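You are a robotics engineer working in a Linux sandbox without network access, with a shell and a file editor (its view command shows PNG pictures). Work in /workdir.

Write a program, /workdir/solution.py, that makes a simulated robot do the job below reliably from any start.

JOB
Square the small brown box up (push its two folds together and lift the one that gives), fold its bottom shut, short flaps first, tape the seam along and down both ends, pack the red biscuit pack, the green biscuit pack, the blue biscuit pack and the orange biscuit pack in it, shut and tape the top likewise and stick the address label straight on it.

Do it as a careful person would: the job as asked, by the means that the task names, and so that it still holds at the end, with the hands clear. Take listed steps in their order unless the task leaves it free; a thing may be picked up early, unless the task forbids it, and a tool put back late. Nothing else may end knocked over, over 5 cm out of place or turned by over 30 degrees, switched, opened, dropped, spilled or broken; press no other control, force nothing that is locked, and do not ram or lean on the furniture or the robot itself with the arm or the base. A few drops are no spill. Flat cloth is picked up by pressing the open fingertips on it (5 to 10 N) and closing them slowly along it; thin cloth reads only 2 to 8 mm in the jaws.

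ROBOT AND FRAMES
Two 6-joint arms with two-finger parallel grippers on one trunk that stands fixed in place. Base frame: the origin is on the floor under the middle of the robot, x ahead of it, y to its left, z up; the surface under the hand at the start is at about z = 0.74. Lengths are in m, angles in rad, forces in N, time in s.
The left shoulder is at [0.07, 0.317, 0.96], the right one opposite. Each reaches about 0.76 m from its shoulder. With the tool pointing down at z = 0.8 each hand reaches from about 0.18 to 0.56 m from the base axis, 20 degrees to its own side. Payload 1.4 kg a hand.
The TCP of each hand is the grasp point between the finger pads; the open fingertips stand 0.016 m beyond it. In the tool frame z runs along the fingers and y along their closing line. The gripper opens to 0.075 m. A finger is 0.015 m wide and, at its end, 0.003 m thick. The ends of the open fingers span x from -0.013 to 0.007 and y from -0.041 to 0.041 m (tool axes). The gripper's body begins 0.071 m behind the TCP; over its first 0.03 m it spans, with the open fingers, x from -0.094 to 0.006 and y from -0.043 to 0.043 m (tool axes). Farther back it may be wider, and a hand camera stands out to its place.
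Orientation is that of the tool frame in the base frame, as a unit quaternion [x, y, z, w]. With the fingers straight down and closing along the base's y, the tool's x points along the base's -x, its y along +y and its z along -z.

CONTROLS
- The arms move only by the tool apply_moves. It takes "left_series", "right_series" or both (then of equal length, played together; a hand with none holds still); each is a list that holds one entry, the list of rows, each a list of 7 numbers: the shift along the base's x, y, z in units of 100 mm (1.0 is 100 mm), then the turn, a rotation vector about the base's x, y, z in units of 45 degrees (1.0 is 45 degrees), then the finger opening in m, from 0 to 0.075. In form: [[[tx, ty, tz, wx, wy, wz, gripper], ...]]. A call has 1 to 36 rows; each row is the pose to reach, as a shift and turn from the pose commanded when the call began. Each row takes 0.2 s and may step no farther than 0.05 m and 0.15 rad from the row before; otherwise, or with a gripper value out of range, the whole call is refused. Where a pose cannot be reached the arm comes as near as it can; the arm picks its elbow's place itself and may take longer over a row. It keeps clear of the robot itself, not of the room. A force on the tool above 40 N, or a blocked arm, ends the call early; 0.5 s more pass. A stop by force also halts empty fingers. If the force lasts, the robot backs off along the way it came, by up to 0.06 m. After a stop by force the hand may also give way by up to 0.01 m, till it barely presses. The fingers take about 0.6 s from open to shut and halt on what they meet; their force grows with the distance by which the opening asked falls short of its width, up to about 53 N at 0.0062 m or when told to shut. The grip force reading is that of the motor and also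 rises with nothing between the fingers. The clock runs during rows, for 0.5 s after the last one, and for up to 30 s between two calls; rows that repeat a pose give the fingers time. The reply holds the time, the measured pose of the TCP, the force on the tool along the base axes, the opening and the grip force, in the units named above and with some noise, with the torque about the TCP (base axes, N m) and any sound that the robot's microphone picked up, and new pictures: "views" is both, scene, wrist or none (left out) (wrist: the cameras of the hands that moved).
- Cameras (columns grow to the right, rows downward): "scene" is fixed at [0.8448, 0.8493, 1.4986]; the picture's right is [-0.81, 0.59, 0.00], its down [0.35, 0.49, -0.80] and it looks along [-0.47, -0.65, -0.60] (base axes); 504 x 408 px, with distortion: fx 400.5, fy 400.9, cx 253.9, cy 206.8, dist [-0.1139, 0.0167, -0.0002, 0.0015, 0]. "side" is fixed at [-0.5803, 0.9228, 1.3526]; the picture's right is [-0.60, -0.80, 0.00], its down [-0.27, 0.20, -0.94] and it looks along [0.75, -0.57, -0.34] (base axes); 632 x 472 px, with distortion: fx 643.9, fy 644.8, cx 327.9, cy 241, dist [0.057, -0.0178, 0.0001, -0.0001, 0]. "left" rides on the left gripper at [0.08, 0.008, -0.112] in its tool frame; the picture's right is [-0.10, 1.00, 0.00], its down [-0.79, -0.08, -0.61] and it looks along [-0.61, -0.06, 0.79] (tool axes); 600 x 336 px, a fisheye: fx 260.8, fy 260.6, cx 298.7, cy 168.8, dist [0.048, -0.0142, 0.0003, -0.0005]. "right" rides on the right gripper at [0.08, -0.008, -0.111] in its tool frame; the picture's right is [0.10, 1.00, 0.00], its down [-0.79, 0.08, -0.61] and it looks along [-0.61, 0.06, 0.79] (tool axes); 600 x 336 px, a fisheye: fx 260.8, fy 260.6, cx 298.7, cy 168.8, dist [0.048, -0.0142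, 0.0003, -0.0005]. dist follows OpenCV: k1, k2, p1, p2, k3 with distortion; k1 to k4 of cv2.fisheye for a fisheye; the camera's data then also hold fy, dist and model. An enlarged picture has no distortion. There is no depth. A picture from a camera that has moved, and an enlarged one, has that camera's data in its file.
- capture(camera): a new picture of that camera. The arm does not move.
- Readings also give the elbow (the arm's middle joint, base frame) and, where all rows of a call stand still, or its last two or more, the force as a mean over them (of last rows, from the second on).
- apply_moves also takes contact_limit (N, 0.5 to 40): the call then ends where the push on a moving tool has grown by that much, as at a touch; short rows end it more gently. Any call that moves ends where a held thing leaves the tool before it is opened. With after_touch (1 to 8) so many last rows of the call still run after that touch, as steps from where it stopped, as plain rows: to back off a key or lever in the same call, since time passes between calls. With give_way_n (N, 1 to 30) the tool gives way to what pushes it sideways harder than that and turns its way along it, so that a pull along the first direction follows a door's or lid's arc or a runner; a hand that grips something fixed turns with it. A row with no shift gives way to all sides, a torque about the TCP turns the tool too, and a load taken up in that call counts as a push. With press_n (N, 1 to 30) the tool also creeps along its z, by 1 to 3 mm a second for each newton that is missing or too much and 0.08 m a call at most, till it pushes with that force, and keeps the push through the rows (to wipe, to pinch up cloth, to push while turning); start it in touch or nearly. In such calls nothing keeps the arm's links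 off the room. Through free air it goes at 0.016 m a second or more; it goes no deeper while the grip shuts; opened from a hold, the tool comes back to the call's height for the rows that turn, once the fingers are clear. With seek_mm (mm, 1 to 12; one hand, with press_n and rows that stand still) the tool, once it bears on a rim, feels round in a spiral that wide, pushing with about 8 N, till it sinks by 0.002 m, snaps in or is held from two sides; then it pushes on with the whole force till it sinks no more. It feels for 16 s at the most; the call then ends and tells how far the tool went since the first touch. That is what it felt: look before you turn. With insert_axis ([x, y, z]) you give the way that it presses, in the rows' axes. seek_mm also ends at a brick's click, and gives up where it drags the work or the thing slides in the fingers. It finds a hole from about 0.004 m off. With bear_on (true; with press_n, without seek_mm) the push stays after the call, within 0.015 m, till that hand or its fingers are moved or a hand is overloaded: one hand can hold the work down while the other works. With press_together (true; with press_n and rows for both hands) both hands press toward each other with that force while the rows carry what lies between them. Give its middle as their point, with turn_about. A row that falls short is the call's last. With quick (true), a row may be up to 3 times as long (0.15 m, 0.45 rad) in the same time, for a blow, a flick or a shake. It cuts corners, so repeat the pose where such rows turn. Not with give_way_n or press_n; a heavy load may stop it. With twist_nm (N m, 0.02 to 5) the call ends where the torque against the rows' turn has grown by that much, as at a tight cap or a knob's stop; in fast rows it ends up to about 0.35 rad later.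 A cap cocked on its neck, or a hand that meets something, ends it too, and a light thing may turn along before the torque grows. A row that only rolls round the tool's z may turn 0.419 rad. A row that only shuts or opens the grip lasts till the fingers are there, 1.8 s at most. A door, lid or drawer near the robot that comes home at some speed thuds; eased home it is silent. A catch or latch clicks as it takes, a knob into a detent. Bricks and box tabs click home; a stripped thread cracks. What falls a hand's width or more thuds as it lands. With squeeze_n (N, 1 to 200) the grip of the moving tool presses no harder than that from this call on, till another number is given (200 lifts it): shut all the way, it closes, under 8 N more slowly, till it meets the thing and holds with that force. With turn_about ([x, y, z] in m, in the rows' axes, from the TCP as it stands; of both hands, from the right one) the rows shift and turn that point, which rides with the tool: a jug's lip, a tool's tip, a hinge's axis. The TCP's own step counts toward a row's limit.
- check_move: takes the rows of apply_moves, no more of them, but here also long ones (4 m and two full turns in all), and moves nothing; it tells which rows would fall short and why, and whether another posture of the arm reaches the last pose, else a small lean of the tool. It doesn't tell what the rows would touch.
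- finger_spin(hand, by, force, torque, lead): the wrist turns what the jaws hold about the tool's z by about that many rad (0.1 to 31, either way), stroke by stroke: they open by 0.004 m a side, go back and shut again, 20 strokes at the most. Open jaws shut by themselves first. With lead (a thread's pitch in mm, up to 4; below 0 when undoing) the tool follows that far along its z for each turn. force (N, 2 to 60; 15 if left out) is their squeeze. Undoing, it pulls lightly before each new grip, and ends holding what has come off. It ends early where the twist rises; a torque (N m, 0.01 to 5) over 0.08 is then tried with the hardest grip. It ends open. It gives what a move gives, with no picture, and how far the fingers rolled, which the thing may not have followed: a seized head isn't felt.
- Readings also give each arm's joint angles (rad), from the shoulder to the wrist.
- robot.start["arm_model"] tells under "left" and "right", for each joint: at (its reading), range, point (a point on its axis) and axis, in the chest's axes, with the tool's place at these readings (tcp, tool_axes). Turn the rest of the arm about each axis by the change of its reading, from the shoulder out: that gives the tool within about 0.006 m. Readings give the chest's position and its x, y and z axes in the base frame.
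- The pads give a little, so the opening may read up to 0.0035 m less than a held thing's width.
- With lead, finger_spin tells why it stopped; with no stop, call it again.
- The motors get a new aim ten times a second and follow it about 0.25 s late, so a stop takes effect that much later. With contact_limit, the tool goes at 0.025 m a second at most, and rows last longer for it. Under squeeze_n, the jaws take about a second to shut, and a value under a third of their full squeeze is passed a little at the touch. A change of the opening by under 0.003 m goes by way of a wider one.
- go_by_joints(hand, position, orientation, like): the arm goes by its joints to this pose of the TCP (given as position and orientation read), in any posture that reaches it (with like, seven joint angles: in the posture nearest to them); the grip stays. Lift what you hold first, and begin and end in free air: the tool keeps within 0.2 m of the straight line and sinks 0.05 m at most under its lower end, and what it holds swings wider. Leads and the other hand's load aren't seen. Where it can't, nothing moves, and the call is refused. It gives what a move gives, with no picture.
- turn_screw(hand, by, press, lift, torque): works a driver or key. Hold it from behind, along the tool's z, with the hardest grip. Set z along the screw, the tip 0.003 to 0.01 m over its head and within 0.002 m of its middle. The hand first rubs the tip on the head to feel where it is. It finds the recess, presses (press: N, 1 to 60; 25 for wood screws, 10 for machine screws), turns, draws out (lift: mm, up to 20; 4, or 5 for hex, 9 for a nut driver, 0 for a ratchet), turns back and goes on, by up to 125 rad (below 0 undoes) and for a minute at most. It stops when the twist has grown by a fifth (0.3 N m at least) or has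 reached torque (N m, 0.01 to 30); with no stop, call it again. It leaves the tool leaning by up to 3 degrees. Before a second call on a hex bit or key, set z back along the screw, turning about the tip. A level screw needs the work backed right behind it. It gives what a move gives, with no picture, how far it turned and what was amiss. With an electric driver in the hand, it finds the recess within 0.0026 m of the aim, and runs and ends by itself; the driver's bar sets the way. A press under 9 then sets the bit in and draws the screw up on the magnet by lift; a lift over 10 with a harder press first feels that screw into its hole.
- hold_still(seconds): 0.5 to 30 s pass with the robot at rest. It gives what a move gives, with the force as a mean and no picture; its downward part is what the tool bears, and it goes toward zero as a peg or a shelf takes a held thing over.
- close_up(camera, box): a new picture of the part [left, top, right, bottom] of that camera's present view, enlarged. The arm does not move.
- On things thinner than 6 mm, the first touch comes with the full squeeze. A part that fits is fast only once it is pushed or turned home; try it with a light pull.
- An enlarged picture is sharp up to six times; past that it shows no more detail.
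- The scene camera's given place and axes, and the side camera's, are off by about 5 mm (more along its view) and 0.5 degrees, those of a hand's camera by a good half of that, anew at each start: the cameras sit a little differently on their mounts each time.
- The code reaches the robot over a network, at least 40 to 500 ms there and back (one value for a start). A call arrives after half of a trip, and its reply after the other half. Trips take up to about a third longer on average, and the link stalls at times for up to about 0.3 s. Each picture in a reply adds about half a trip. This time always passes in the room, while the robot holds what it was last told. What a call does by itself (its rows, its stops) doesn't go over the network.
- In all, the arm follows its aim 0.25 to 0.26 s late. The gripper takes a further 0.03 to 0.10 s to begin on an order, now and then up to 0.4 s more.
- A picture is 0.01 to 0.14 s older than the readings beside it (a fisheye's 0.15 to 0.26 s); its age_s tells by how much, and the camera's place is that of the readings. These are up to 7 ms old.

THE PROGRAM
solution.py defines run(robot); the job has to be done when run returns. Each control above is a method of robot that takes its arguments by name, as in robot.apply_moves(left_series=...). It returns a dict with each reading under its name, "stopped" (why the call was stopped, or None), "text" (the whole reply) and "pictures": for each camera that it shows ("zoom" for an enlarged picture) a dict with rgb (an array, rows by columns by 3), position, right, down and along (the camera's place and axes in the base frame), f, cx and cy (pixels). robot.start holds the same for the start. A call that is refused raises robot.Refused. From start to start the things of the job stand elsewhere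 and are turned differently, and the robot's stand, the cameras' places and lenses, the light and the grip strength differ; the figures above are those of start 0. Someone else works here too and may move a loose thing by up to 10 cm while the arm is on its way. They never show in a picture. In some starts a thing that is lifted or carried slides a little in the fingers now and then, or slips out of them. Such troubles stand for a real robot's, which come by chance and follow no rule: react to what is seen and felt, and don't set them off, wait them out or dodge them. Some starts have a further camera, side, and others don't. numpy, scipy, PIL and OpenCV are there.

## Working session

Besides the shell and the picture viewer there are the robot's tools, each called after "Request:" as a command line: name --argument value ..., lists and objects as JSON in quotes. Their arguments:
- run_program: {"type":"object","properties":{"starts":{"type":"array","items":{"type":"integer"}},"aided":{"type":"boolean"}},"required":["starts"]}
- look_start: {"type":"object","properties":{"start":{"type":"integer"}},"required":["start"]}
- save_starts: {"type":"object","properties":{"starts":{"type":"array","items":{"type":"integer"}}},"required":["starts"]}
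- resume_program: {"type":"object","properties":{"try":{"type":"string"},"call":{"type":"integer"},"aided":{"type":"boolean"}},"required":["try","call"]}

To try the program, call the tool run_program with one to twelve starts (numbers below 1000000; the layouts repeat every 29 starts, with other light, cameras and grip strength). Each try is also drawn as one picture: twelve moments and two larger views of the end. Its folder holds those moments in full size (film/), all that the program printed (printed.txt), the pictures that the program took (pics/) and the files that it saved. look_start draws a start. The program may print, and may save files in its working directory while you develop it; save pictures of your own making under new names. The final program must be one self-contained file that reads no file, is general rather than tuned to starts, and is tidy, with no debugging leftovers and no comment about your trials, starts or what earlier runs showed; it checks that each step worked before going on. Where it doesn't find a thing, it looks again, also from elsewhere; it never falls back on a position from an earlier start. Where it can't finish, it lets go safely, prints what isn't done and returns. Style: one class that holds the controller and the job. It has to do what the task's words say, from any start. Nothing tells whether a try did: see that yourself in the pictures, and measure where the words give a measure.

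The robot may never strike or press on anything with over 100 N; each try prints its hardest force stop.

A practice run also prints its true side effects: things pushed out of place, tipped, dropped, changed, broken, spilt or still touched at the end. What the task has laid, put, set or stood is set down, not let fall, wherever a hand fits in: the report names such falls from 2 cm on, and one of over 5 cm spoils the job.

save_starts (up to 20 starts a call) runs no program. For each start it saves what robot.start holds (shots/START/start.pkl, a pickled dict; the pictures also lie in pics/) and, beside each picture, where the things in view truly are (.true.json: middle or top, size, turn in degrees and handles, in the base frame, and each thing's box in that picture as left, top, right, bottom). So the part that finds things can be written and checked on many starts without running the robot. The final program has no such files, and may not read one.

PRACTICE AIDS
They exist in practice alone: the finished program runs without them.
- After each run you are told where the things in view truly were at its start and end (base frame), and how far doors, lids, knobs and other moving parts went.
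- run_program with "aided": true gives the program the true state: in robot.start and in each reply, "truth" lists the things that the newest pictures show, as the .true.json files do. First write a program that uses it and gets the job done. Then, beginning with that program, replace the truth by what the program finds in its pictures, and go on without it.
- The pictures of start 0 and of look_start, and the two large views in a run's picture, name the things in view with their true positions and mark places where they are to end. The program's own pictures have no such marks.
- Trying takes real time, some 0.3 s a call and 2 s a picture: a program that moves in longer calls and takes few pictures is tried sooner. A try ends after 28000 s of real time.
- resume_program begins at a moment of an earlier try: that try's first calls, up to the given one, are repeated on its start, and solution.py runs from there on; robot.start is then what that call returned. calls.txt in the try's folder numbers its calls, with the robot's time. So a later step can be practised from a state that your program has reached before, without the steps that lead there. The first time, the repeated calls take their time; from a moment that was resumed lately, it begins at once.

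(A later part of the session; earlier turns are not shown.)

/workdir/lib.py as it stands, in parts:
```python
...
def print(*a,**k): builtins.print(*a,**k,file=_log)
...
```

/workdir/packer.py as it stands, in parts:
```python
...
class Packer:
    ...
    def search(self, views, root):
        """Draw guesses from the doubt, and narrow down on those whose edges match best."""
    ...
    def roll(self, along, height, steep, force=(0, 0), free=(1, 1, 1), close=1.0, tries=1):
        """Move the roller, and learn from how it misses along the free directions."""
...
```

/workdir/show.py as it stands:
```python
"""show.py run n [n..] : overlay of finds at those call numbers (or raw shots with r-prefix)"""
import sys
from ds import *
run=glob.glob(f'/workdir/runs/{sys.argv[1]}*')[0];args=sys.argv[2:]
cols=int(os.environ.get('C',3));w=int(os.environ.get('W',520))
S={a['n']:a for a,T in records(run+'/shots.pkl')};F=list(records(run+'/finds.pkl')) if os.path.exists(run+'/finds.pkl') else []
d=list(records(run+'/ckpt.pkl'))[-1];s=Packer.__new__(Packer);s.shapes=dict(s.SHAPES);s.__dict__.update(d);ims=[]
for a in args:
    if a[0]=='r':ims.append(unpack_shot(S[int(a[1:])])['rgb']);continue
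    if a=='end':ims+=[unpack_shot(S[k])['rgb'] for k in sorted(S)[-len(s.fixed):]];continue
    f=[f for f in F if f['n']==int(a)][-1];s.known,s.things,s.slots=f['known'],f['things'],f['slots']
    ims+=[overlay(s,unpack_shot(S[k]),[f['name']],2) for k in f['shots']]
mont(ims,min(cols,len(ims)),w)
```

```bash
cd /workdir; for d in runs/071*; do echo "## $d $(head -1 $d/log.txt)"; grep "RETRY\|FAILED\|seam False\|taped False\|injected\|leant\|stopped" $d/log.txt | cut -c1-210; done
```

```text
## runs/071_start12 layout None
## runs/071_start13 layout None
RETRY [99] a pose is out of reach stand_up:980 tip:959 both:311 move:83
RETRY [117] a pose is out of reach stand_up:980 tip:959 both:311 move:83
RETRY [135] a pose is out of reach stand_up:980 tip:959 both:311 move:83
RETRY [153] a pose is out of reach stand_up:980 tip:959 both:311 move:83
FAILED RuntimeError('giving up after four tries') ['attempt:1620']
## runs/071_start14 layout None
## runs/071_start15 layout None
RETRY [83] cannot find the box square:886 slide:873 come_to:106 come_to:697
RETRY [95] cannot find the box has_become:800 review:795
RETRY [107] cannot find the box has_become:800 review:795
  [473] TEXT ['the left forearm leant on something, up to 5 N']
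## runs/071_start16 layout None
## runs/071_start17 layout None
## runs/071_start18 layout None
RETRY [509] a pose is out of reach seal:1367 tape_seam:131 tape_seam:1297 roll:133
RETRY [513] it found no way there; nothing moved recover:1597 stand_back:779 sync:246 call:50
RETRY [580] the box does not turn seal:1361 fold_longs:1152 turn_box:1008
RETRY [632] the box does not turn seal:1361 fold_longs:1152 turn_box:1008
FAILED RuntimeError('giving up after four tries') ['attempt:1620']
## runs/071_start60 layout 2
  injected stand_back
RETRY [185] the left hand has left the flaps seal:1365
  [267] TEXT ['right hand out of reach, approached as far as the arm can: row 9 (row 9: the arm would meet the other arm; short by 0.008 m and 0.017 rad)', 'the left forearm leant on something, up to 9 N']
RETRY [267] a pose is out of reach seal:1367 tape_seam:131 tape_seam:1297 roll:133
  [268] TEXT ['the left forearm leant on something, up to 8 N']
  [269] TEXT ['the left forearm leant on something, up to 8 N', 'heard: rip']
  [270] TEXT ['the left forearm leant on something, up to 4 N']
RETRY [360] a pose is out of reach seal:1367 tape_seam:131 tape_seam:1301 roll:133
  [442] TEXT ['the left forearm leant on something, up to 6 N', 'heard: rip']
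  [443] TEXT ['right hand out of reach, approached as far as the arm can: row 5 (row 5: the arm would meet the other arm; short by 0.005 m and 0.017 rad)', 'the left forearm leant on something, up to 9 N']
RETRY [443] a pose is out of reach seal:1367 tape_seam:131 tape_seam:1297 roll:133
FAILED RuntimeError('giving up after four tries') ['attempt:1620']
## runs/071_start62 layout 4
  [69] TEXT ['stopped in row 3 (right hand): the arm was blocked (hand on something outside); the commanded pose is now the measured one']
RETRY [69] stopped in row 3 (right hand): the arm was blocked (hand on something  square:903 move:83 move:303
  [106] TEXT ['stopped in row 3 (right hand): the arm was blocked (hand on something outside); the commanded pose is now the measured one']
RETRY [106] stopped in row 3 (right hand): the arm was blocked (hand on something  square:903 move:83 move:303
  [439] TEXT ['stopped in row 4 (left hand): the held thing left the tool; the commanded pose is now the measured one']
RETRY [439] stopped in row 4 (left hand): the held thing left the tool; the comman pack:1489 grab_pack:1422 go:307 move:83
  [564] TEXT ['stopped in row 14 (right hand): the held thing left the tool; the commanded pose is now the measured one']
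RETRY [564] stopped in row 14 (right hand): the held thing left the tool; the comm fetch_gun:130 fetch_gun:1242 swing:317 go:307
  [574] TEXT ['stopped in row 12 (right hand): the force on the tool passed its limit at 40 N (the readings are from after the stop); the commanded pose is now the measured one']
RETRY [574] stopped in row 12 (right hand): the force on the tool passed its limit fetch_gun:130 fetch_gun:1238 turn_gun:1226 shift_gun:1212
  [579] TEXT ['stopped in row 12 (right hand): the force on the tool passed its limit at 40 N (the readings are from after the stop); the commanded pose is now the measured one']
RETRY [579] stopped in row 12 (right hand): the force on the tool passed its limit fetch_gun:130 fetch_gun:1238 turn_gun:1226 shift_gun:1212
RETRY [589] missed the gun fetch_gun:130 fetch_gun:1238 turn_gun:1226 shift_gun:1212
RETRY [589] giving up after four tries seal:1363 attempt:1620
RETRY [622] missed the gun fetch_gun:130 fetch_gun:1238 turn_gun:1226 shift_gun:1212
FAILED Exception('too much trouble') ['attempt:1617', 'seal:1363', 'attempt:1619', 'report:113']
## runs/071_start63 layout 5
  injected stand_back
RETRY [487] the left hand has left the flaps seal:1365
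## runs/071_start65 layout 7
RETRY [222] a pose is out of reach seal:1367 tape_seam:131 tape_seam:1297 roll:133
RETRY [245] cannot find the box is_sealed:1356 review_flaps:1097 review:795
RETRY [257] cannot find the box is_sealed:1356 review_flaps:1097 review:795
RETRY [269] cannot find the box is_sealed:1356 review_flaps:1097 review:795
FAILED RuntimeError('giving up after four tries') ['attempt:1620']
## runs/071_start67 layout 9
RETRY [373] injected drop pack:1501 go:307 move:101
RETRY [407] cannot find the blue pack:1487 grab_pack:1417 come_to:106 come_to:697
RETRY [588] injected drop return_gun:1230 shift_gun:1216 swing:317 go:307
```

```bash
cd /workdir && for n in 13 18 65; do d=runs/071_start$n; echo "## $n"; grep -B1 -m2 "RETRY" $d/log.txt | cut -c1-300; grep -h "out of reach" $d/log.txt | head -2 | cut -c1-300; done; d=runs/071_start13; grep "\[\(8[5-9]\|9[0-9]\)\]" $d/moves.txt $d/log.txt -h | cut -c1-170; grep "find tape board\|find pack board" $d/log.txt | cut -c1-120;  for n in 18 65; do d=runs/071_start$n; echo "## $n"; grep "find tape board\|find pack board" $d/log.txt | cut -c1-120; grep -B6 -m1 "RETRY" $d/log.txt | cut -c1-170;  done; tail -12 runs/071_start65/roll.txt
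```

```text
## 13
  [99] TEXT ["left hand out of reach, approached as far as the arm can: row 4 (row 4: the arm would meet the robot's body; short by 0.016 m and 0.07 rad)"]
RETRY [99] a pose is out of reach stand_up:980 tip:959 both:311 move:83
--
  [117] TEXT ["left hand out of reach, approached as far as the arm can: row 4 (row 4: the arm would meet the robot's body; short by 0.016 m and 0.07 rad)"]
RETRY [117] a pose is out of reach stand_up:980 tip:959 both:311 move:83
  [99] TEXT ["left hand out of reach, approached as far as the arm can: row 4 (row 4: the arm would meet the robot's body; short by 0.016 m and 0.07 rad)"]
RETRY [99] a pose is out of reach stand_up:980 tip:959 both:311 move:83
## 18
  [509] TEXT ['right hand out of reach, approached as far as the arm can: row 15 (row 15: the arm would meet the other arm; short by 0.003 m and 0.0 rad)']
RETRY [509] a pose is out of reach seal:1367 tape_seam:131 tape_seam:1297 roll:133
RETRY [513] it found no way there; nothing moved recover:1597 stand_back:779 sync:246 call:50
  [509] TEXT ['right hand out of reach, approached as far as the arm can: row 15 (row 15: the arm would meet the other arm; short by 0.003 m and 0.0 rad)']
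RETRY [509] a pose is out of reach seal:1367 tape_seam:131 tape_seam:1297 roll:133
## 65
  [222] TEXT ['right hand out of reach, approached as far as the arm can: row 2 (row 2: the arm would meet the other arm; short by 0.005 m and 0.017 rad)']
RETRY [222] a pose is out of reach seal:1367 tape_seam:131 tape_seam:1297 roll:133
--
  [245] find box sslr 0.00 (best 0.35) 5s at [430 14 863] ypr [61 0 0] rack 0 up [89 89 89 89] | err [142 -168 -1] yaw 26.3 th 87 Bb=90 Fb=90 Lb=90 Rb=90
RETRY [245] cannot find the box is_sealed:1356 review_flaps:1097 review:795
  [222] TEXT ['right hand out of reach, approached as far as the arm can: row 2 (row 2: the arm would meet the other arm; short by 0.005 m and 0.017 rad)']
RETRY [222] a pose is out of reach seal:1367 tape_seam:131 tape_seam:1297 roll:133
[85] square:920 L [314 122 764] e[3 -2 0] 1° w0 F[-4 6 2] R [323 -101 911] e[-3 2 3] 1° w15 F[6 0 3]
[86] square:922 L [300 293 924] e[-1 0 -2] 1° w0 F[-5 -3 -2]
[87] square:925 R [315 37 866] e[-3 7 29] 7° w14 F[0 -6 13]
[88] square:927 R [328 -100 912] e[2 3 4] 1° w15 F[-1 1 -0]
[89] square:929 R [331 -183 948] e[-0 0 0] 0° w15 F[-5 1 -2]
[94] come_to:695 L [281 186 919] e[0 0 0] 0° w0 F[4 4 0] R [307 -170 930] e[-0 0 -1] 0° w0 F[4 -2 0]
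[99] tip:959 L [278 175 870] e[0 0 0] 0° w0 F[2 2 3] R [288 -157 866] e[0 0 0] 0° w0 F[-0 -2 3]
  [93] find box slr 0.85 1s at [326 9 818] ypr [2 0 -0] rack -7 up [-2 0 0 0] | err [2 -7 -0] yaw 0.2 th 84 Bb=0 Bt=0 Lb=0 Rb=0 Rt=0
  [98] find box slr 0.88 1s at [326 8 818] ypr [2 -0 -0] rack -6 up [-1 -0 0 0] | err [1 -8 -0] yaw 0.2 th 84 Bb=0 Bt=0 Lb=0 Lt=1 Rb=0 Rt=0
  [99] TEXT ["left hand out of reach, approached as far as the arm can: row 4 (row 4: the arm would meet the robot's body; short by 0.016 m and 0.07 rad)"]
RETRY [99] a pose is out of reach stand_up:980 tip:959 both:311 move:83
  [4] find tape board s 0.92 0s at [427 -413 744] ypr [3 -0 -0] | err [7.3 -10.3 -0.0] yaw 0.5 tilt 0
  [8] find pack board s 0.89 0s at [323 341 744] ypr [3 -0 -0] | err [-0.7 -12.0 0.1] yaw 0.5 tilt 0
## 18
  [4] find tape board s 0.94 0s at [470 -258 744] ypr [0 0 -0] | err [15.1 -3.4 -0.1] yaw 0.3 tilt 0
  [8] find pack board s 0.96 0s at [505 592 744] ypr [19 -0 -0]
  [491] TEXT ['heard: rip']
  [492] TEXT ['heard: rip']
  [494] TEXT ['heard: rip']
  [498] TEXT ['heard: rip']
  [503] TEXT ['heard: rip']
  [509] TEXT ['right hand out of reach, approached as far as the arm can: row 15 (row 15: the arm would meet the other arm; short by 0.003 m and 0.0 rad)']
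RETRY [509] a pose is out of reach seal:1367 tape_seam:131 tape_seam:1297 roll:133
## 65
  [4] find tape board s 0.76 0s at [461 -292 744] ypr [2 0 0] | err [11.6 6.6 0.0] yaw -0.4 tilt 0
  [8] find pack board s 0.92 0s at [473 479 744] ypr [-36 0 0]
  [204] TEXT ['heard: rip']
  [205] TEXT ['heard: rip']
  [207] TEXT ['heard: rip']
  [213] TEXT ['heard: rip']
  [216] TEXT ['heard: rip, snap']
  [222] TEXT ['right hand out of reach, approached as far as the arm can: row 2 (row 2: the arm would meet the other arm; short by 0.005 m and 0.017 rad)']
RETRY [222] a pose is out of reach seal:1367 tape_seam:131 tape_seam:1297 roll:133
[208] want -10 -2 s87 F(0, 0) got [-8 2 -1] miss [0 5 1] 
[209] want -14 24 s87 F(0, 0) got [-11 29 2] miss [-2 1 0] 
[210] want 14 24 s85 F(0, 0) got [9 20 0] miss [1 3 -0] 
[211] want 15 16 s85 F(0, 0) got [6 18 4] miss [8 3 -3] 
[212] want 16 14 s85 F(0, -1.5) got [5 17 2] miss [15 3 -4] 
[213] want 25 17 s85 F(0, -6.5) got [7 14 -3] miss [28 3 -2] ['heard: rip']
[214] want 40 17 s85 F(0, -6.5) got [6 12 -5] miss [52 3 2] 
[215] want 42 17 s85 F(0, -8) got [-0 6 -6] miss [52 3 6] 
[218] want 70 17 s80 F(0, -6.5) got [68 -30 -43] miss [54 3 36] 
[219] want 70 17 s80 F(0, -8.5) got [65 -35 -26] miss [57 3 54] 
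[220] want 100 17 s75 F(0, -8.5) got [67 -33 -28] miss [80 3 74] 
[221] want 100 17 s75 F(0, -10.5) got [72 -32 -28] miss [100 3 94] 
```

```bash
cd /workdir && for n in 65 18 60; do echo "## $n"; d=runs/071_start$n; a=$(grep -m1 "RETRY.*tape_seam" $d/log.txt | sed 's/RETRY \[\([0-9]*\)\].*/\1/'); python3 - $d $a <<'E'
import sys,re
d,a=sys.argv[1],int(sys.argv[2])
M={int(re.match(r'\[(\d+)',l).group(1)):l.strip() for l in open(d+'/moves.txt')}
R={int(re.match(r'\[(\d+)',l).group(1)):l.strip() for l in open(d+'/roll.txt')}
for n in range(a-24,a+1):
    if n in M:print(R.get(n,f'[{n}]').replace("heard: ",""),'|',M[n].split(' ',2)[2][:75] if n in R else M[n][:90])
for l in open(d+'/log.txt'):
    m=re.match(r'\s+\[(\d+)\] find',l)
    if m and a-65<int(m.group(1))<a:print(l.rstrip()[:150])
E
done; echo; head -24 runs/071_start12/roll.txt
```

```text
## 65
[200] | [200] roll:1256 R [590 -62 1065] e[2 -2 -8] 1° w22 F[11 2 -2]
[201] want -35 -39 s87 F(0, 0) got [-35 -42 1] miss [0 7 2] | R [591 -59 1071] e[2 -2 -8] 1° w22 F[-8 -2 -8]
[202] want -14 -40 s87 F(0, 0) got [-14 -38 1] miss [0 6 1] | R [572 -49 1074] e[2 -0 -6] 1° w22 F[11 2 -2]
[203] want -12 -40 s87 F(1.5, 0) got [-10 -39 2] miss [0 5 0] | R [570 -47 1073] e[2 1 -6] 1° w22 F[11 2 -2]
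[204] want -10 -36 s87 F(6, 0) got [-3 -37 0] miss [0 6 0] ['rip'] | R [565 -46 1075] e[-1 2 -7] 1° w22 F[15 -1 -4]
[205] want -10 -26 s87 F(6, 0) got [-3 -28 -0] miss [0 7 0] ['rip'] | R [564 -46 1084] e[-2 2 -9] 1° w22 F[5 -3 -9]
[206] want -10 -16 s87 F(6, 0) got [-2 -18 -1] miss [0 9 1] | R [564 -46 1094] e[-2 2 -10] 2° w22 F[3 -3 -9]
[207] want -10 -6 s87 F(6, 0) got [-2 -4 -0] miss [0 7 1] ['rip'] | R [564 -46 1108] e[-2 2 -7] 2° w22 F[-2 -5 -10]
[208] want -10 -2 s87 F(0, 0) got [-8 2 -1] miss [0 5 1] | R [566 -48 1114] e[0 -1 -4] 1° w22 F[-9 -3 -10]
[209] want -14 24 s87 F(0, 0) got [-11 29 2] miss [-2 1 0] | R [567 -48 1142] e[-3 1 1] 0° w22 F[-11 -2 -11]
[210] want 14 24 s85 F(0, 0) got [9 20 0] miss [1 3 -0] | R [543 -33 1134] e[2 1 -4] 1° w22 F[9 3 0]
[211] want 15 16 s85 F(0, 0) got [6 18 4] miss [8 3 -3] | R [542 -33 1132] e[6 -1 3] 2° w22 F[9 1 1]
[212] want 16 14 s85 F(0, -1.5) got [5 17 2] miss [15 3 -4] | R [539 -35 1131] e[10 -4 3] 3° w22 F[10 2 2]
[213] want 25 17 s85 F(0, -6.5) got [7 14 -3] miss [28 3 -2] ['rip'] | R [532 -35 1129] e[18 -11 -1] 5° w22 F[9 0 4]
[214] want 40 17 s85 F(0, -6.5) got [6 12 -5] miss [52 3 2] | R [521 -29 1126] e[31 -20 -4] 9° w22 F[12 -1 2]
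[215] want 42 17 s85 F(0, -8) got [-0 6 -6] miss [52 3 6] | R [533 -32 1120] e[18 -14 -10] 7° w22 F[-4 -4 -3]
[216] | [216] step_aside:1267 L [442 107 965] e[-1 -0 1] 0° w0 F[-10 0 -2]
[217] | [217] step_aside:1269 L [456 75 924] e[-3 0 0] 1° w0 F[2 1 19]
[218] want 70 17 s80 F(0, -6.5) got [68 -30 -43] miss [54 3 36] | R [460 -1 1080] e[29 -34 -51] 13° w22 F[13 -0 -2]
[219] want 70 17 s80 F(0, -8.5) got [65 -35 -26] miss [57 3 54] | R [474 17 1073] e[30 -43 -58] 15° w22 F[-1 -10 -7]
[220] want 100 17 s75 F(0, -8.5) got [67 -33 -28] miss [80 3 74] | R [452 42 1067] e[44 -58 -63] 20° w22 F[6 -10 -2]
[221] want 100 17 s75 F(0, -10.5) got [72 -32 -28] miss [100 3 94] | R [450 56 1063] e[52 -74 -67] 24° w22 F[4 -15 -4]
[222] | [222] roll:1256 R [446 60 1062] e[0 0 0] 0° w22 F[6 -13 -2]
  [161] find box slr 0.67 1s at [430 7 865] ypr [58 -0 0] rack 4 up [53 85 1 86] | err [2 -2 -3] yaw -1.2 th 89 Bb=50 Bt=0 Fb=-0 Ft=1 Lb=87 Lt=1 Rb=87
  [170] find box slr 0.81 1s at [430 14 863] ypr [61 -0 -0] rack -0 up [28 89 91 91] | err [6 4 -1] yaw -0.1 th 90 Bb=28 Fb=90 Ft=1 Lb=90 Rb=90 Rt=0
  [178] find box slr 0.78 1s at [430 13 863] ypr [61 0 -0] rack 0 up [90 88 90 88] | err [6 4 -1] yaw -0.3 th 90 Bb=90 Fb=90 Ft=2 Lb=90 Lt=1 Rb=90
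  [182] find gun sr 0.68 2s at [360 -379 777] ypr [83 0 0] | err [8.3 1.0 -0.3] c [91.6 24.8 0.4]
  [188] find gun rs 0.67 1s at [362 -380 877] ypr [1 2 -1] | err [11.2 2.0 0.3] c [90.8 25.3 0.3]
  [193] find gun rs 0.71 1s at [480 -216 1135] ypr [1 -1 3] | err [5.6 6.9 4.4] c [97.6 16.9 11.3]
  [199] find gun lrs 0.68 1s at [599 -80 1158] ypr [-0 2 -1] | err [5.0 5.4 4.8] c [97.8 15.2 7.0]
## 18
[487] | [487] roll:1256 R [602 -24 983] e[0 -2 -13] 2° w22 F[12 2 -4]
[488] want -35 -39 s87 F(0, 0) got [-37 -38 2] miss [-1 8 3] | R [607 -20 997] e[1 -2 -8] 1° w22 F[-8 -4 -5]
[489] want -14 -40 s87 F(0, 0) got [-11 -41 -2] miss [-1 8 5] | R [584 -12 994] e[0 -3 -9] 2° w22 F[11 3 -4]
[490] want -12 -40 s87 F(1.5, 0) got [-5 -42 -0] miss [-1 9 5] | R [581 -8 992] e[-2 -1 -11] 2° w22 F[12 2 -5]
[491] want -5 -36 s87 F(6, 0) got [1 -37 -1] miss [-1 10 5] ['rip'] | R [575 -6 997] e[-1 -3 -12] 2° w22 F[16 -1 -4]
[492] want -5 -26 s87 F(6, 0) got [1 -24 2] miss [-1 9 4] ['rip'] | R [577 -4 1010] e[-0 -1 -10] 2° w22 F[6 -4 -9]
[493] want -5 -16 s87 F(6, 0) got [1 -16 0] miss [-1 9 4] | R [576 -5 1018] e[-1 -1 -10] 2° w22 F[5 -4 -9]
[494] want -5 -6 s87 F(6, 0) got [2 -10 -0] miss [-1 12 4] ['rip'] | R [576 -5 1024] e[0 -0 -14] 2° w22 F[6 -3 -10]
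[495] want -5 -2 s87 F(0, 0) got [-4 -0 -0] miss [-1 11 4] | R [577 -7 1034] e[1 -3 -11] 1° w22 F[0 0 -10]
[496] want -9 24 s87 F(0, 0) got [-8 24 2] miss [-1 11 3] | R [581 -8 1058] e[1 -1 -12] 1° w22 F[-5 -0 -10]
[497] want 19 24 s85 F(0, 0) got [18 27 0] miss [-0 9 3] | R [550 8 1062] e[1 0 -9] 1° w22 F[11 4 -2]
[498] want 20 16 s85 F(0, 0) got [11 16 8] miss [6 9 -2] ['rip'] | R [552 8 1052] e[5 0 0] 2° w22 F[4 2 2]
[499] want 21 14 s85 F(0, -1.5) got [9 17 3] miss [15 9 -4] | R [547 3 1053] e[9 -3 4] 3° w22 F[10 3 -1]
[500] want 30 17 s85 F(0, -6.5) got [7 10 -8] miss [32 9 1] | R [541 -2 1047] e[20 -15 -6] 6° w22 F[10 1 1]
[501] want 45 17 s85 F(0, -6.5) got [9 11 -8] miss [57 9 7] | R [529 6 1047] e[34 -25 -6] 10° w22 F[13 1 -0]
[502] want 47 17 s85 F(0, -8) got [3 7 -5] miss [57 9 10] | R [543 8 1043] e[19 -16 -9] 7° w22 F[-5 -4 -0]
[503] | [503] step_aside:1267 L [454 140 889] e[4 3 -2] 2° w0 F[-7 -1 -2]
[504] | [504] step_aside:1269 L [466 107 848] e[-2 1 -3] 1° w0 F[0 1 17]
[505] want 75 17 s80 F(0, -6.5) got [59 -27 -48] miss [69 9 43] | R [472 25 1003] e[39 -46 -50] 15° w22 F[15 -0 -3]
[506] want 75 17 s80 F(0, -8.5) got [61 -29 -36] miss [80 9 69] | R [478 46 999] e[41 -60 -54] 18° w22 F[-1 -14 -3]
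[507] want 105 17 s75 F(0, -8.5) got [70 -27 -34] miss [104 9 92] | R [453 77 991] e[57 -77 -62] 23° w22 F[2 -16 -3]
[508] want 105 17 s75 F(0, -10.5) got [75 -29 -31] miss [126 9 114] | R [451 93 983] e[67 -93 -69] 28° w23 F[6 -18 0]
[509] | [509] roll:1256 R [393 145 970] e[0 0 0] 0° w24 F[8 -19 -2]
  [448] find box slr 0.78 1s at [441 33 790] ypr [61 0 0] rack -1 up [59 85 -1 89] | err [13 -6 -0] yaw 0.5 th 90 Bb=90 Bt=-1 Fb=90 Ft=56 Lb=90 Lt=87 
  [457] find box slr 0.83 1s at [442 43 790] ypr [64 0 0] rack -0 up [32 90 91 91] | err [12 -6 -0] yaw 0.2 th 90 Bb=90 Bt=90 Fb=90 Ft=32 Lt=90 Rb=90 
  [465] find box slr 0.76 1s at [443 43 790] ypr [64 -0 -0] rack -0 up [89 88 90 88] | err [13 -5 -0] yaw 0.5 th 90 Bb=90 Bt=90 Fb=90 Ft=90 Lb=90 Lt=9
  [469] find gun sr 0.77 2s at [360 -346 777] ypr [78 -0 0] | err [11.2 -8.2 -0.0] c [99.0 30.1 -0.0]
  [475] find gun rs 0.78 1s at [360 -345 881] ypr [-1 3 0] | err [13.3 -8.4 1.0] c [98.5 32.8 -2.6]
  [480] find gun rs 0.77 1s at [480 -194 1132] ypr [2 0 0] | err [10.4 -6.3 3.5] c [93.7 6.2 3.5]
  [486] find gun lrs 0.72 1s at [619 -43 1084] ypr [0 1 -0] | err [11.7 -5.6 3.9] c [96.2 5.9 0.9]
## 60
[246] | [246] roll:1256 R [558 -15 1062] e[0 0 -10] 1° w22 F[10 3 -2]
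[247] want -35 -39 s87 F(0, 0) got [-35 -39 1] miss [-1 6 2] | R [561 -14 1072] e[0 -0 -6] 1° w22 F[-7 -3 -7]
[248] want -14 -40 s87 F(0, 0) got [-12 -40 -1] miss [-1 6 3] | R [542 -2 1070] e[1 -0 -6] 1° w22 F[10 4 -2]
[249] want -12 -40 s87 F(1.5, 0) got [-3 -41 0] miss [-1 7 2] | R [538 3 1068] e[-2 3 -8] 2° w22 F[10 3 -1]
[250] want -3 -36 s87 F(6, 0) got [4 -38 -1] miss [-1 8 3] ['rip'] | R [532 7 1072] e[-1 1 -9] 2° w22 F[16 0 -3]
[251] want -3 -26 s87 F(6, 0) got [4 -27 -0] miss [-1 9 3] ['rip'] | R [532 7 1083] e[-1 2 -10] 2° w22 F[5 -5 -10]
[252] want -3 -16 s87 F(6, 0) got [4 -17 -1] miss [-1 10 4] | R [532 7 1092] e[-1 1 -11] 2° w22 F[4 -5 -10]
[253] want -3 -6 s87 F(6, 0) got [4 -10 -1] miss [-1 12 5] | R [532 7 1100] e[-1 1 -14] 2° w22 F[4 -4 -10]
[254] want -3 -2 s87 F(0, 0) got [-2 4 4] miss [-1 8 2] ['rip'] | R [536 7 1114] e[2 0 -6] 1° w22 F[-5 -4 -9]
[255] want -7 24 s87 F(0, 0) got [-8 29 3] miss [-1 4 -0] | R [537 3 1140] e[1 1 -3] 0° w22 F[-9 -3 -9]
[256] want 21 24 s85 F(0, 0) got [20 22 -2] miss [0 6 1] | R [508 22 1133] e[1 1 -6] 1° w22 F[8 4 1]
[257] want 22 16 s85 F(0, 0) got [16 21 6] miss [5 6 -3] | R [509 22 1132] e[3 -1 5] 1° w22 F[9 4 1]
[258] want 23 14 s85 F(0, -1.5) got [18 20 4] miss [8 6 -6] | R [504 22 1132] e[5 -1 6] 2° w22 F[10 5 2]
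[259] want 32 20 s85 F(0, -6.5) got [33 19 -5] miss [8 6 -2] ['rip'] | R [491 25 1130] e[4 -2 -1] 1° w22 F[8 3 4]
[260] want 47 20 s85 F(0, -6.5) got [44 18 -3] miss [10 6 -0] ['rip'] | R [483 35 1130] e[5 -4 -2] 2° w22 F[7 2 4]
[261] want 49 20 s85 F(0, -8) got [42 16 -3] miss [10 6 2] | R [486 33 1128] e[3 -4 -4] 1° w22 F[-7 -4 -0]
[262] | [262] step_aside:1267 L [439 168 960] e[5 1 -4] 2° w0 F[-8 -0 -2]
[263] | [263] step_aside:1269 L [446 132 925] e[-2 -1 1] 1° w0 F[-4 2 17]
[264] want 77 20 s80 F(0, -6.5) got [73 18 -0] miss [13 6 2] ['rip'] | R [445 66 1129] e[6 -5 -2] 2° w22 F[6 2 5]
[265] want 107 20 s75 F(0, -6.5) got [110 16 -1] miss [11 6 3] ['rip'] | R [402 98 1127] e[4 -3 -4] 2° w22 F[5 4 4]
[266] want 137 20 s64 F(0, -6.5) got [137 16 -3] miss [11 6 4] ['rip'] | R [350 135 1118] e[5 -5 -6] 2° w22 F[0 -2 4]
[267] | [267] roll:1256 R [339 141 1115] e[0 0 0] 0° w22 F[2 -14 -1]
  [203] find gun sr 0.72 2s at [413 -388 777] ypr [83 -0 0] | err [-1.2 -2.5 0.0] c [96.2 16.3 -0.0]
  [208] find box sslr 0.00 (best 0.56) 5s at [438 19 863] ypr [63 0 0] rack 0 up [0 0 0 0] | err [29 -53 -1] yaw 9.1 th 89 Bb=52 Fb=52 Lb=88 Lt=1
  [208] find box sslr 0.00 (best 0.53) 5s at [438 19 863] ypr [63 0 0] rack 0 up [0 30 0 30] | err [29 -53 -1] yaw 9.1 th 89 Bb=52 Fb=52 Lb=88 Lt=1
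  [208] find box sslr 0.00 (best 0.55) 5s at [438 19 863] ypr [63 0 0] rack 0 up [0 62 0 62] | err [29 -53 -1] yaw 9.1 th 89 Bb=52 Fb=52 Lb=88 Lt=1
  [208] find box sslr 0.72 5s at [407 71 862] ypr [54 -0 -0] rack -0 up [50 81 6 81] | err [-2 -1 -2] yaw 0.1 th 89 Bb=52 Fb=52 Lb=88 Lt=1
  [208] find box sslr 0.79 5s at [408 70 862] ypr [54 -0 -0] rack -0 up [50 87 52 85] | err [-1 -1 -2] yaw 0.2 th 89 Bb=52 Fb=52 Lb=88 Lt=1
  [208] find box sslr 0.79 4s at [407 71 862] ypr [54 -0 -0] rack -0 up [50 88 58 87] | err [-2 -1 -2] yaw 0.1 th 89 Bb=52 Fb=52 Lb=88 Lt=1
  [208] find box sslr 0.71 5s at [410 69 862] ypr [54 0 -0] rack -0 up [85 88 86 89] | err [0 -3 -2] yaw 0.3 th 89 Bb=52 Fb=52 Lb=88 Lt=1
  [216] find box slr 0.84 1s at [412 78 863] ypr [55 0 0] rack 0 up [52 90 91 91] | err [-2 1 -1] yaw 0.1 th 90 Bb=52 Bt=2 Fb=90 Ft=-0 Lb=90 Rb=90 Rt=
  [224] find box slr 0.78 1s at [412 75 862] ypr [54 0 0] rack 0 up [90 88 89 88] | err [-1 -0 -2] yaw -0.0 th 90 Bb=90 Bt=-0 Fb=90 Lb=90 Lt=1 Rb=90
  [228] find gun sr 0.63 2s at [413 -387 777] ypr [83 0 0] | err [-1.3 -2.0 -0.1] c [95.8 15.7 0.2]
  [234] find gun rs 0.61 1s at [414 -386 880] ypr [-1 0 1] | err [0.1 -1.1 2.6] c [94.5 17.9 -4.8]
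  [239] find gun rs 0.73 0s at [482 -213 1133] ypr [0 -0 1] | err [-2.8 1.8 3.9] c [97.7 20.8 -0.4]
  [245] find gun lrs 0.77 1s at [570 -37 1155] ypr [-0 1 -0] | err [-1.9 1.5 3.9] c [97.1 21.8 0.3]

[188] want -35 -39 s87 F(0, 0) got [-34 -41 -0] miss [-0 9 2] 
[189] want -14 -40 s87 F(0, 0) got [-13 -39 0] miss [-0 8 2] 
[190] want -12 -40 s87 F(1.5, 0) got [-12 -39 0] miss [-0 8 2] 
[191] want -12 -36 s87 F(6, 0) got [-6 -35 0] miss [-0 7 2] ['heard: rip']
[192] want -12 -26 s87 F(6, 0) got [-5 -26 -0] miss [-0 7 2] 
[193] want -12 -16 s87 F(6, 0) got [-5 -17 -1] miss [-0 8 3] 
[194] want -12 -6 s87 F(6, 0) got [-5 -11 -0] miss [-0 11 3] ['heard: rip']
[195] want -12 -2 s87 F(0, 0) got [-10 -3 0] miss [-0 12 3] 
[197] want -16 24 s87 F(0, 0) got [-13 20 -1] miss [-3 5 1] 
[198] want 12 24 s85 F(0, 0) got [8 22 1] miss [0 6 0] 
[199] want 13 16 s85 F(0, 0) got [9 16 3] miss [3 6 -2] 
[200] want 14 14 s85 F(0, -1.5) got [9 16 3] miss [7 6 -4] 
[201] want 23 16 s85 F(0, -6.5) got [20 14 -1] miss [9 6 -3] ['heard: rip']
[202] want 38 16 s85 F(0, -6.5) got [36 14 -1] miss [11 6 -2] ['heard: rip']
[203] want 40 16 s85 F(0, -8) got [35 12 -3] miss [11 6 0] 
[206] want 68 16 s80 F(0, -6.5) got [67 13 -1] miss [11 6 1] ['heard: rip']
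[207] want 98 16 s75 F(0, -6.5) got [100 13 -2] miss [11 6 2] ['heard: rip']
[208] want 128 16 s64 F(0, -6.5) got [131 12 -2] miss [9 6 4] ['heard: rip']
[209] want 158 16 s53 F(0, -6.5) got [159 9 -4] miss [8 6 6] ['heard: rip, rip']
[210] want 188 16 s42 F(0, -6.5) got [188 9 -1] miss [8 6 7] ['heard: rip']
[211] want 216 16 s37 F(0, -6.5) got [218 9 -0] miss [7 6 7] ['heard: rip']
[212] want 218 16 s37 F(0, 0) got [217 13 1] miss [8 6 7] 
[214] want 247 19 s37 F(0, 0) got [252 19 4] miss [-0 4 -0] 
[215] want 245 -8 s37 F(0, 0) got [247 -6 -1] miss [-1 3 -0] 
```

```bash
cd /workdir && cat > st.py <<'E'
import sys,re,glob
for d in sorted(sum((glob.glob(f'runs/{p}*') for p in sys.argv[1:]),[])):
    try:L=[l for l in open(d+'/roll.txt')]
    except OSError:continue
    R=[(re.search(r'want (\S+) (\S+) s(\d+) F\((.*?)\) got \[(.*?)\] miss \[(.*?)\]',l),l) for l in L]
    R=[(int(m.group(1)),int(m.group(2)),m.group(4),[int(v) for v in m.group(5).split()],[int(v) for v in m.group(6).split()],l.count('rip'),l.count('snap')) for m,l in R]
    idx=[i for i,r in enumerate(R) if r[0]==-35]+[len(R)]
    for a,b in zip(idx,idx[1:]):
        S=R[a:b];start=S[2][3][0];o=start+12
        i=next((k for k,r in enumerate(S) if r[2]=='0, -1.5'),None)
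        if i is None:continue
        j=next((k for k,r in enumerate(S) if r[2]=='-1.5, 0'),None)
        print(d[5:].ljust(12),'st',start,'|',' '.join(f'{r[3][0]-o},{r[3][1]},{r[3][2]}{"r"*r[5]}{"S"*r[6]}' for r in S[i-3:i+3]),'| maxmiss',max(abs(r[4][0]) for r in S),max(abs(r[4][2]) for r in S),'end',S[j][3][0]-o if j else None)
E
python3 st.py 069 071
```

```text
069_start29  st -9 | -12,25,-1 8,23,2 12,19,3r 14,19,3 26,16,-5r 35,16,-4 | maxmiss 10 9 end 238
069_start29  st -10 | -15,23,2 8,25,1 4,18,5 8,18,2 29,16,-3r 38,15,-4 | maxmiss 14 10 end 237
069_start30  st -11 | -17,25,-1 10,22,0 12,20,3 14,20,4 25,18,-8r 36,18,-3 | maxmiss 11 12 end 243
069_start30  st -12 | -16,22,1 8,28,2 2,20,4r 13,20,2 27,16,-7r 36,17,-3 | maxmiss 12 12 end 237
069_start31  st -6 | -15,22,0 9,21,0 3,20,6 7,21,2 26,18,-4r 35,19,-2 | maxmiss 11 9 end 238
069_start31  st -5 | -17,26,2 11,22,-1 6,19,6 9,18,3 20,17,-2r 36,17,-3r | maxmiss 12 9 end 238
069_start32  st -3 | -15,23,0 8,22,0 12,22,3 13,22,3 24,19,-4r 35,18,-3r | maxmiss 12 11 end 239
069_start33  st -9 | -14,23,-1 11,21,2 14,19,2r 14,19,3 22,16,-3 33,17,-2r | maxmiss 14 9 end 238
069_start33  st -10 | -15,22,-1 9,26,2 5,19,7r 10,18,3 21,16,-2 36,17,-3r | maxmiss 14 10 end 237
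069_start34  st -5 | -18,27,0 9,19,2 8,18,2 10,17,2 19,16,-1r 34,15,-2r | maxmiss 14 9 end 238
069_start34  st -6 | -19,25,1 9,24,-1 5,17,6r 6,17,2 23,16,-2 36,15,-2r | maxmiss 13 11 end 240
069_start35  st -5 | -15,29,1 9,21,1 10,20,3 11,20,2 26,18,-6r 36,19,-1r | maxmiss 12 11 end 238
069_start35  st -8 | -17,25,1 12,25,1 8,16,3 9,17,4 23,14,-3r 38,15,-4r | maxmiss 11 10 end 237
069_start36  st -9 | -14,25,-1 12,21,3 14,20,2 13,19,2 24,17,-5r 36,17,-3r | maxmiss 10 11 end 239
069_start36  st -9 | -21,25,0 11,20,-1 6,16,5 12,17,2 26,15,-4r 37,15,-1 | maxmiss 11 9 end 236
069_start37  st -7 | -16,30,2 9,19,2 7,19,2 8,18,2 22,16,-3r 37,16,-1r | maxmiss 12 8 end 236
069_start37  st -6 | -12,25,2 11,23,0 8,17,1 6,16,4 23,16,1r 36,15,-1r | maxmiss 12 7 end 236
069_start38  st -9 | -16,30,-1 8,22,1 7,22,4 10,21,3 29,19,-6r 38,19,-2 | maxmiss 10 9 end 239
069_start38  st -12 | -16,25,2 9,28,1 6,19,5 9,19,2 29,18,-5r 37,17,-3 | maxmiss 10 9 end 239
069_start39  st -10 | -16,20,1 8,27,3 13,27,6 12,27,4 27,23,-7r 34,22,-5 | maxmiss 12 8 end 240
069_start39  st -11 | -16,27,4 13,31,5 15,30,5 14,27,5 22,24,-10 33,24,-5r | maxmiss 11 13 end 239
069_start40  st -8 | -12,20,-2 8,23,0 11,16,2r 13,17,3 21,15,-1 38,14,-3r | maxmiss 11 7 end 236
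069_start40  st -7 | -16,25,1 9,23,0 6,17,4 9,17,2 22,16,-2r 38,15,-3r | maxmiss 12 10 end 239
071_start12  st -12 | -13,20,-1 8,22,1 9,16,3 9,16,3 20,14,-1r 36,14,-1r | maxmiss 11 7 end 237
071_start12  st -9 | -15,27,3 9,23,-1 12,15,7r 14,15,3 21,13,-2 34,12,-4r | maxmiss 11 10 end 237
071_start14  st -4 | -17,22,-1 10,20,2 8,19,3 8,18,4 18,17,-1r 38,17,-2r | maxmiss 13 9 end 237
071_start14  st -4 | -20,27,3 10,23,1 2,17,7r 8,18,1 23,16,-1 38,16,-3r | maxmiss 12 11 end 237
071_start15  st -9 | -12,14,-3 8,25,0 12,22,4r 13,21,5 23,18,-5 34,19,-3r | maxmiss 14 12 end 238
071_start15  st -6 | -16,24,2 8,26,0 4,18,6r 14,18,3 21,17,-4 35,16,-4r | maxmiss 14 11 end 235
071_start16  st -10 | -17,30,3 8,21,1 6,21,3 5,20,5 18,19,0r 38,19,-3r | maxmiss 15 8 end 241
071_start16  st -11 | -20,24,2 10,28,1 3,19,6r 4,19,1 21,18,-2 40,18,-3r | maxmiss 14 9 end 243
071_start17  st -9 | -15,20,-1 9,23,1 7,18,3r 10,17,2 24,16,-1 37,16,-2r | maxmiss 10 9 end 238
071_start17  st -12 | -16,23,1 9,26,0 4,16,6r 15,17,2 24,16,-2 39,15,-4r | maxmiss 10 8 end 239
071_start18  st -9 | -14,20,-3 9,20,1 6,18,4 8,18,3 20,16,0r 38,16,-3r | maxmiss 12 8 end 238
071_start18  st -5 | -15,24,2 11,27,0 4,16,8r 2,17,3 0,10,-8 2,11,-8 | maxmiss 126 114 end None
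071_start60  st -3 | -17,29,3 11,22,-2 7,21,6 9,20,4 24,19,-5r 35,18,-3r | maxmiss 13 6 end None
071_start60  st -5 | -14,20,-3 7,23,3 5,20,5r 9,19,3 23,18,-3 35,18,-2r | maxmiss 12 9 end None
071_start60  st -11 | -15,23,-2 11,21,0 9,18,4 10,18,3 20,15,-2r 37,15,-2r | maxmiss 14 8 end None
071_start62  st -5 | -13,22,-2 7,20,2 5,18,4 7,17,2 23,15,-2r 37,14,-2r | maxmiss 13 11 end 240
071_start63  st -4 | -18,30,1 11,20,1 12,19,1 13,19,2 23,17,-3r 34,17,-1 | maxmiss 12 9 end 237
071_start63  st -3 | -15,22,1 9,27,-1 7,17,4 5,17,5 19,16,-2r 35,15,-4r | maxmiss 14 10 end 237
071_start65  st -10 | -13,29,2 7,20,0 4,18,4 3,17,2 5,14,-3r 4,12,-5 | maxmiss 100 94 end None
071_start67  st -7 | -13,23,-1 9,19,2 8,20,3 11,18,2 23,16,-1r 38,16,-1r | maxmiss 10 9 end 239
071_start67  st -8 | -17,25,1 10,26,0 5,16,6 8,18,3 25,14,-3r 37,15,-3r | maxmiss 11 11 end 238
```

```bash
cd /workdir && d=runs/071_start62; sed -n '/RETRY \[564/,$p' $d/log.txt | cut -c1-150 | head -24; grep "\[5[67][0-9]\]" $d/moves.txt | cut -c1-120; n=$(grep -A1 'RETRY \[564' $d/log.txt | grep -o "\[[0-9]*\] find" | tr -dc 0-9); echo $n; python3 show.py 071_start62 $(grep "find gun sslr\|find gun slr" $d/log.txt | grep -o "^  \[5[67][0-9]\]" | tr -dc '0-9\n' | head -1) end
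```

```text
RETRY [564] stopped in row 14 (right hand): the held thing left the tool; the comm fetch_gun:130 fetch_gun:1242 swing:317 go:307
  [573] find gun sslr 0.79 42s at [486 -358 777] ypr [83 0 -1]
  -- fetch_gun call 573
  [574] TEXT ['stopped in row 12 (right hand): the force on the tool passed its limit at 40 N (the readings are from after the stop); the commanded po
RETRY [574] stopped in row 12 (right hand): the force on the tool passed its limit fetch_gun:130 fetch_gun:1238 turn_gun:1226 shift_gun:1212
  -- fetch_gun call 578
  [579] TEXT ['stopped in row 12 (right hand): the force on the tool passed its limit at 40 N (the readings are from after the stop); the commanded po
RETRY [579] stopped in row 12 (right hand): the force on the tool passed its limit fetch_gun:130 fetch_gun:1238 turn_gun:1226 shift_gun:1212
  -- fetch_gun call 583
  [587] find gun sr 0.57 2s at [487 -360 777] ypr [83 0 -1] | err [6.1 -7.2 0.3] c [100.0 24.3 0.3]
RETRY [589] missed the gun fetch_gun:130 fetch_gun:1238 turn_gun:1226 shift_gun:1212
RETRY [589] giving up after four tries seal:1363 attempt:1620
  [601] find box sslr 0.00 (best 0.52) 6s at [441 45 790] ypr [64 0 0] rack 0 up [0 0 0 0] | err [3 -5 0] yaw 0.2 th 90 Bt=52 Fb=90 Ft=52 Lb=90 Lt=87
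  [601] find box sslr 0.00 (best 0.53) 4s at [441 45 790] ypr [64 0 0] rack 0 up [0 30 0 30] | err [3 -5 0] yaw 0.2 th 90 Bt=52 Fb=90 Ft=52 Lb=90 Lt=8
  [601] find box sslr 0.00 (best 0.53) 4s at [441 45 790] ypr [64 0 0] rack 0 up [0 62 0 62] | err [3 -5 0] yaw 0.2 th 90 Bt=52 Fb=90 Ft=52 Lb=90 Lt=8
  [601] find box sslr 0.72 4s at [441 48 789] ypr [64 -1 0] rack -0 up [49 79 5 85] | err [3 -2 -1] yaw 0.4 th 90 Bt=52 Fb=90 Ft=52 Lb=90 Lt=87
  [601] find box sslr 0.82 0s at [441 48 790] ypr [64 -0 0] rack 0 up [51 85 52 87] | err [3 -2 -0] yaw 0.3 th 90 Bt=52 Fb=90 Ft=52 Lb=90 Lt=87
  [601] find box sslr 0.79 0s at [441 47 790] ypr [64 -0 0] rack 0 up [52 87 53 87] | err [3 -3 -0] yaw 0.3 th 90 Bt=52 Fb=90 Ft=52 Lb=90 Lt=87
  [601] find box sslr 0.62 4s at [440 47 790] ypr [64 -0 -0] rack 0 up [83 88 82 88] | err [3 -3 0] yaw -0.1 th 90 Bt=52 Fb=90 Ft=52 Lb=90 Lt=87
  [608] find box slr 0.80 1s at [441 46 789] ypr [64 -0 0] rack 1 up [52 90 91 90] | err [3 -4 -1] yaw 0.0 th 90 Bb=90 Bt=90 Fb=90 Ft=52 Lb=90 Lt=90 R
  [616] find box slr 0.78 1s at [440 49 789] ypr [65 -0 -0] rack -0 up [90 88 90 88] | err [3 -1 -1] yaw 0.4 th 90 Bb=90 Bt=90 Fb=90 Ft=90 Lb=90 Lt=90
  -- fetch_gun call 616
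  [620] find gun sr 0.61 2s at [500 -358 777] ypr [88 0 -1] | err [18.4 -5.4 0.3] c [99.5 28.6 0.3]
RETRY [622] missed the gun fetch_gun:130 fetch_gun:1238 turn_gun:1226 shift_gun:1212
[560] fetch_gun:1240 R [399 -308 869] e[-1 -2 -2] 1° w22 F[1 1 -7]
[564] fetch_gun:1242 R [443 -262 936] e[0 0 0] 0° w0 F[-1 0 1]
[566] stand_back:776 R [425 -273 956] e[-5 -1 -5] 3° w0 F[-0 2 -4]
[567] stand_back:778 R [273 -264 991] e[-7 -4 -9] 5° w0 F[3 -1 4]
[574] above:1187 R [490 -318 841] e[0 0 0] 0° w55 F[4 -0 2]
[576] stand_back:776 R [489 -325 956] e[0 1 -4] 1° w55 F[-4 2 -3]
[577] stand_back:778 R [275 -262 1000] e[-5 -2 0] 0° w55 F[3 -4 3]
[579] above:1187 R [491 -319 841] e[0 0 0] 0° w55 F[6 0 1]
573
```

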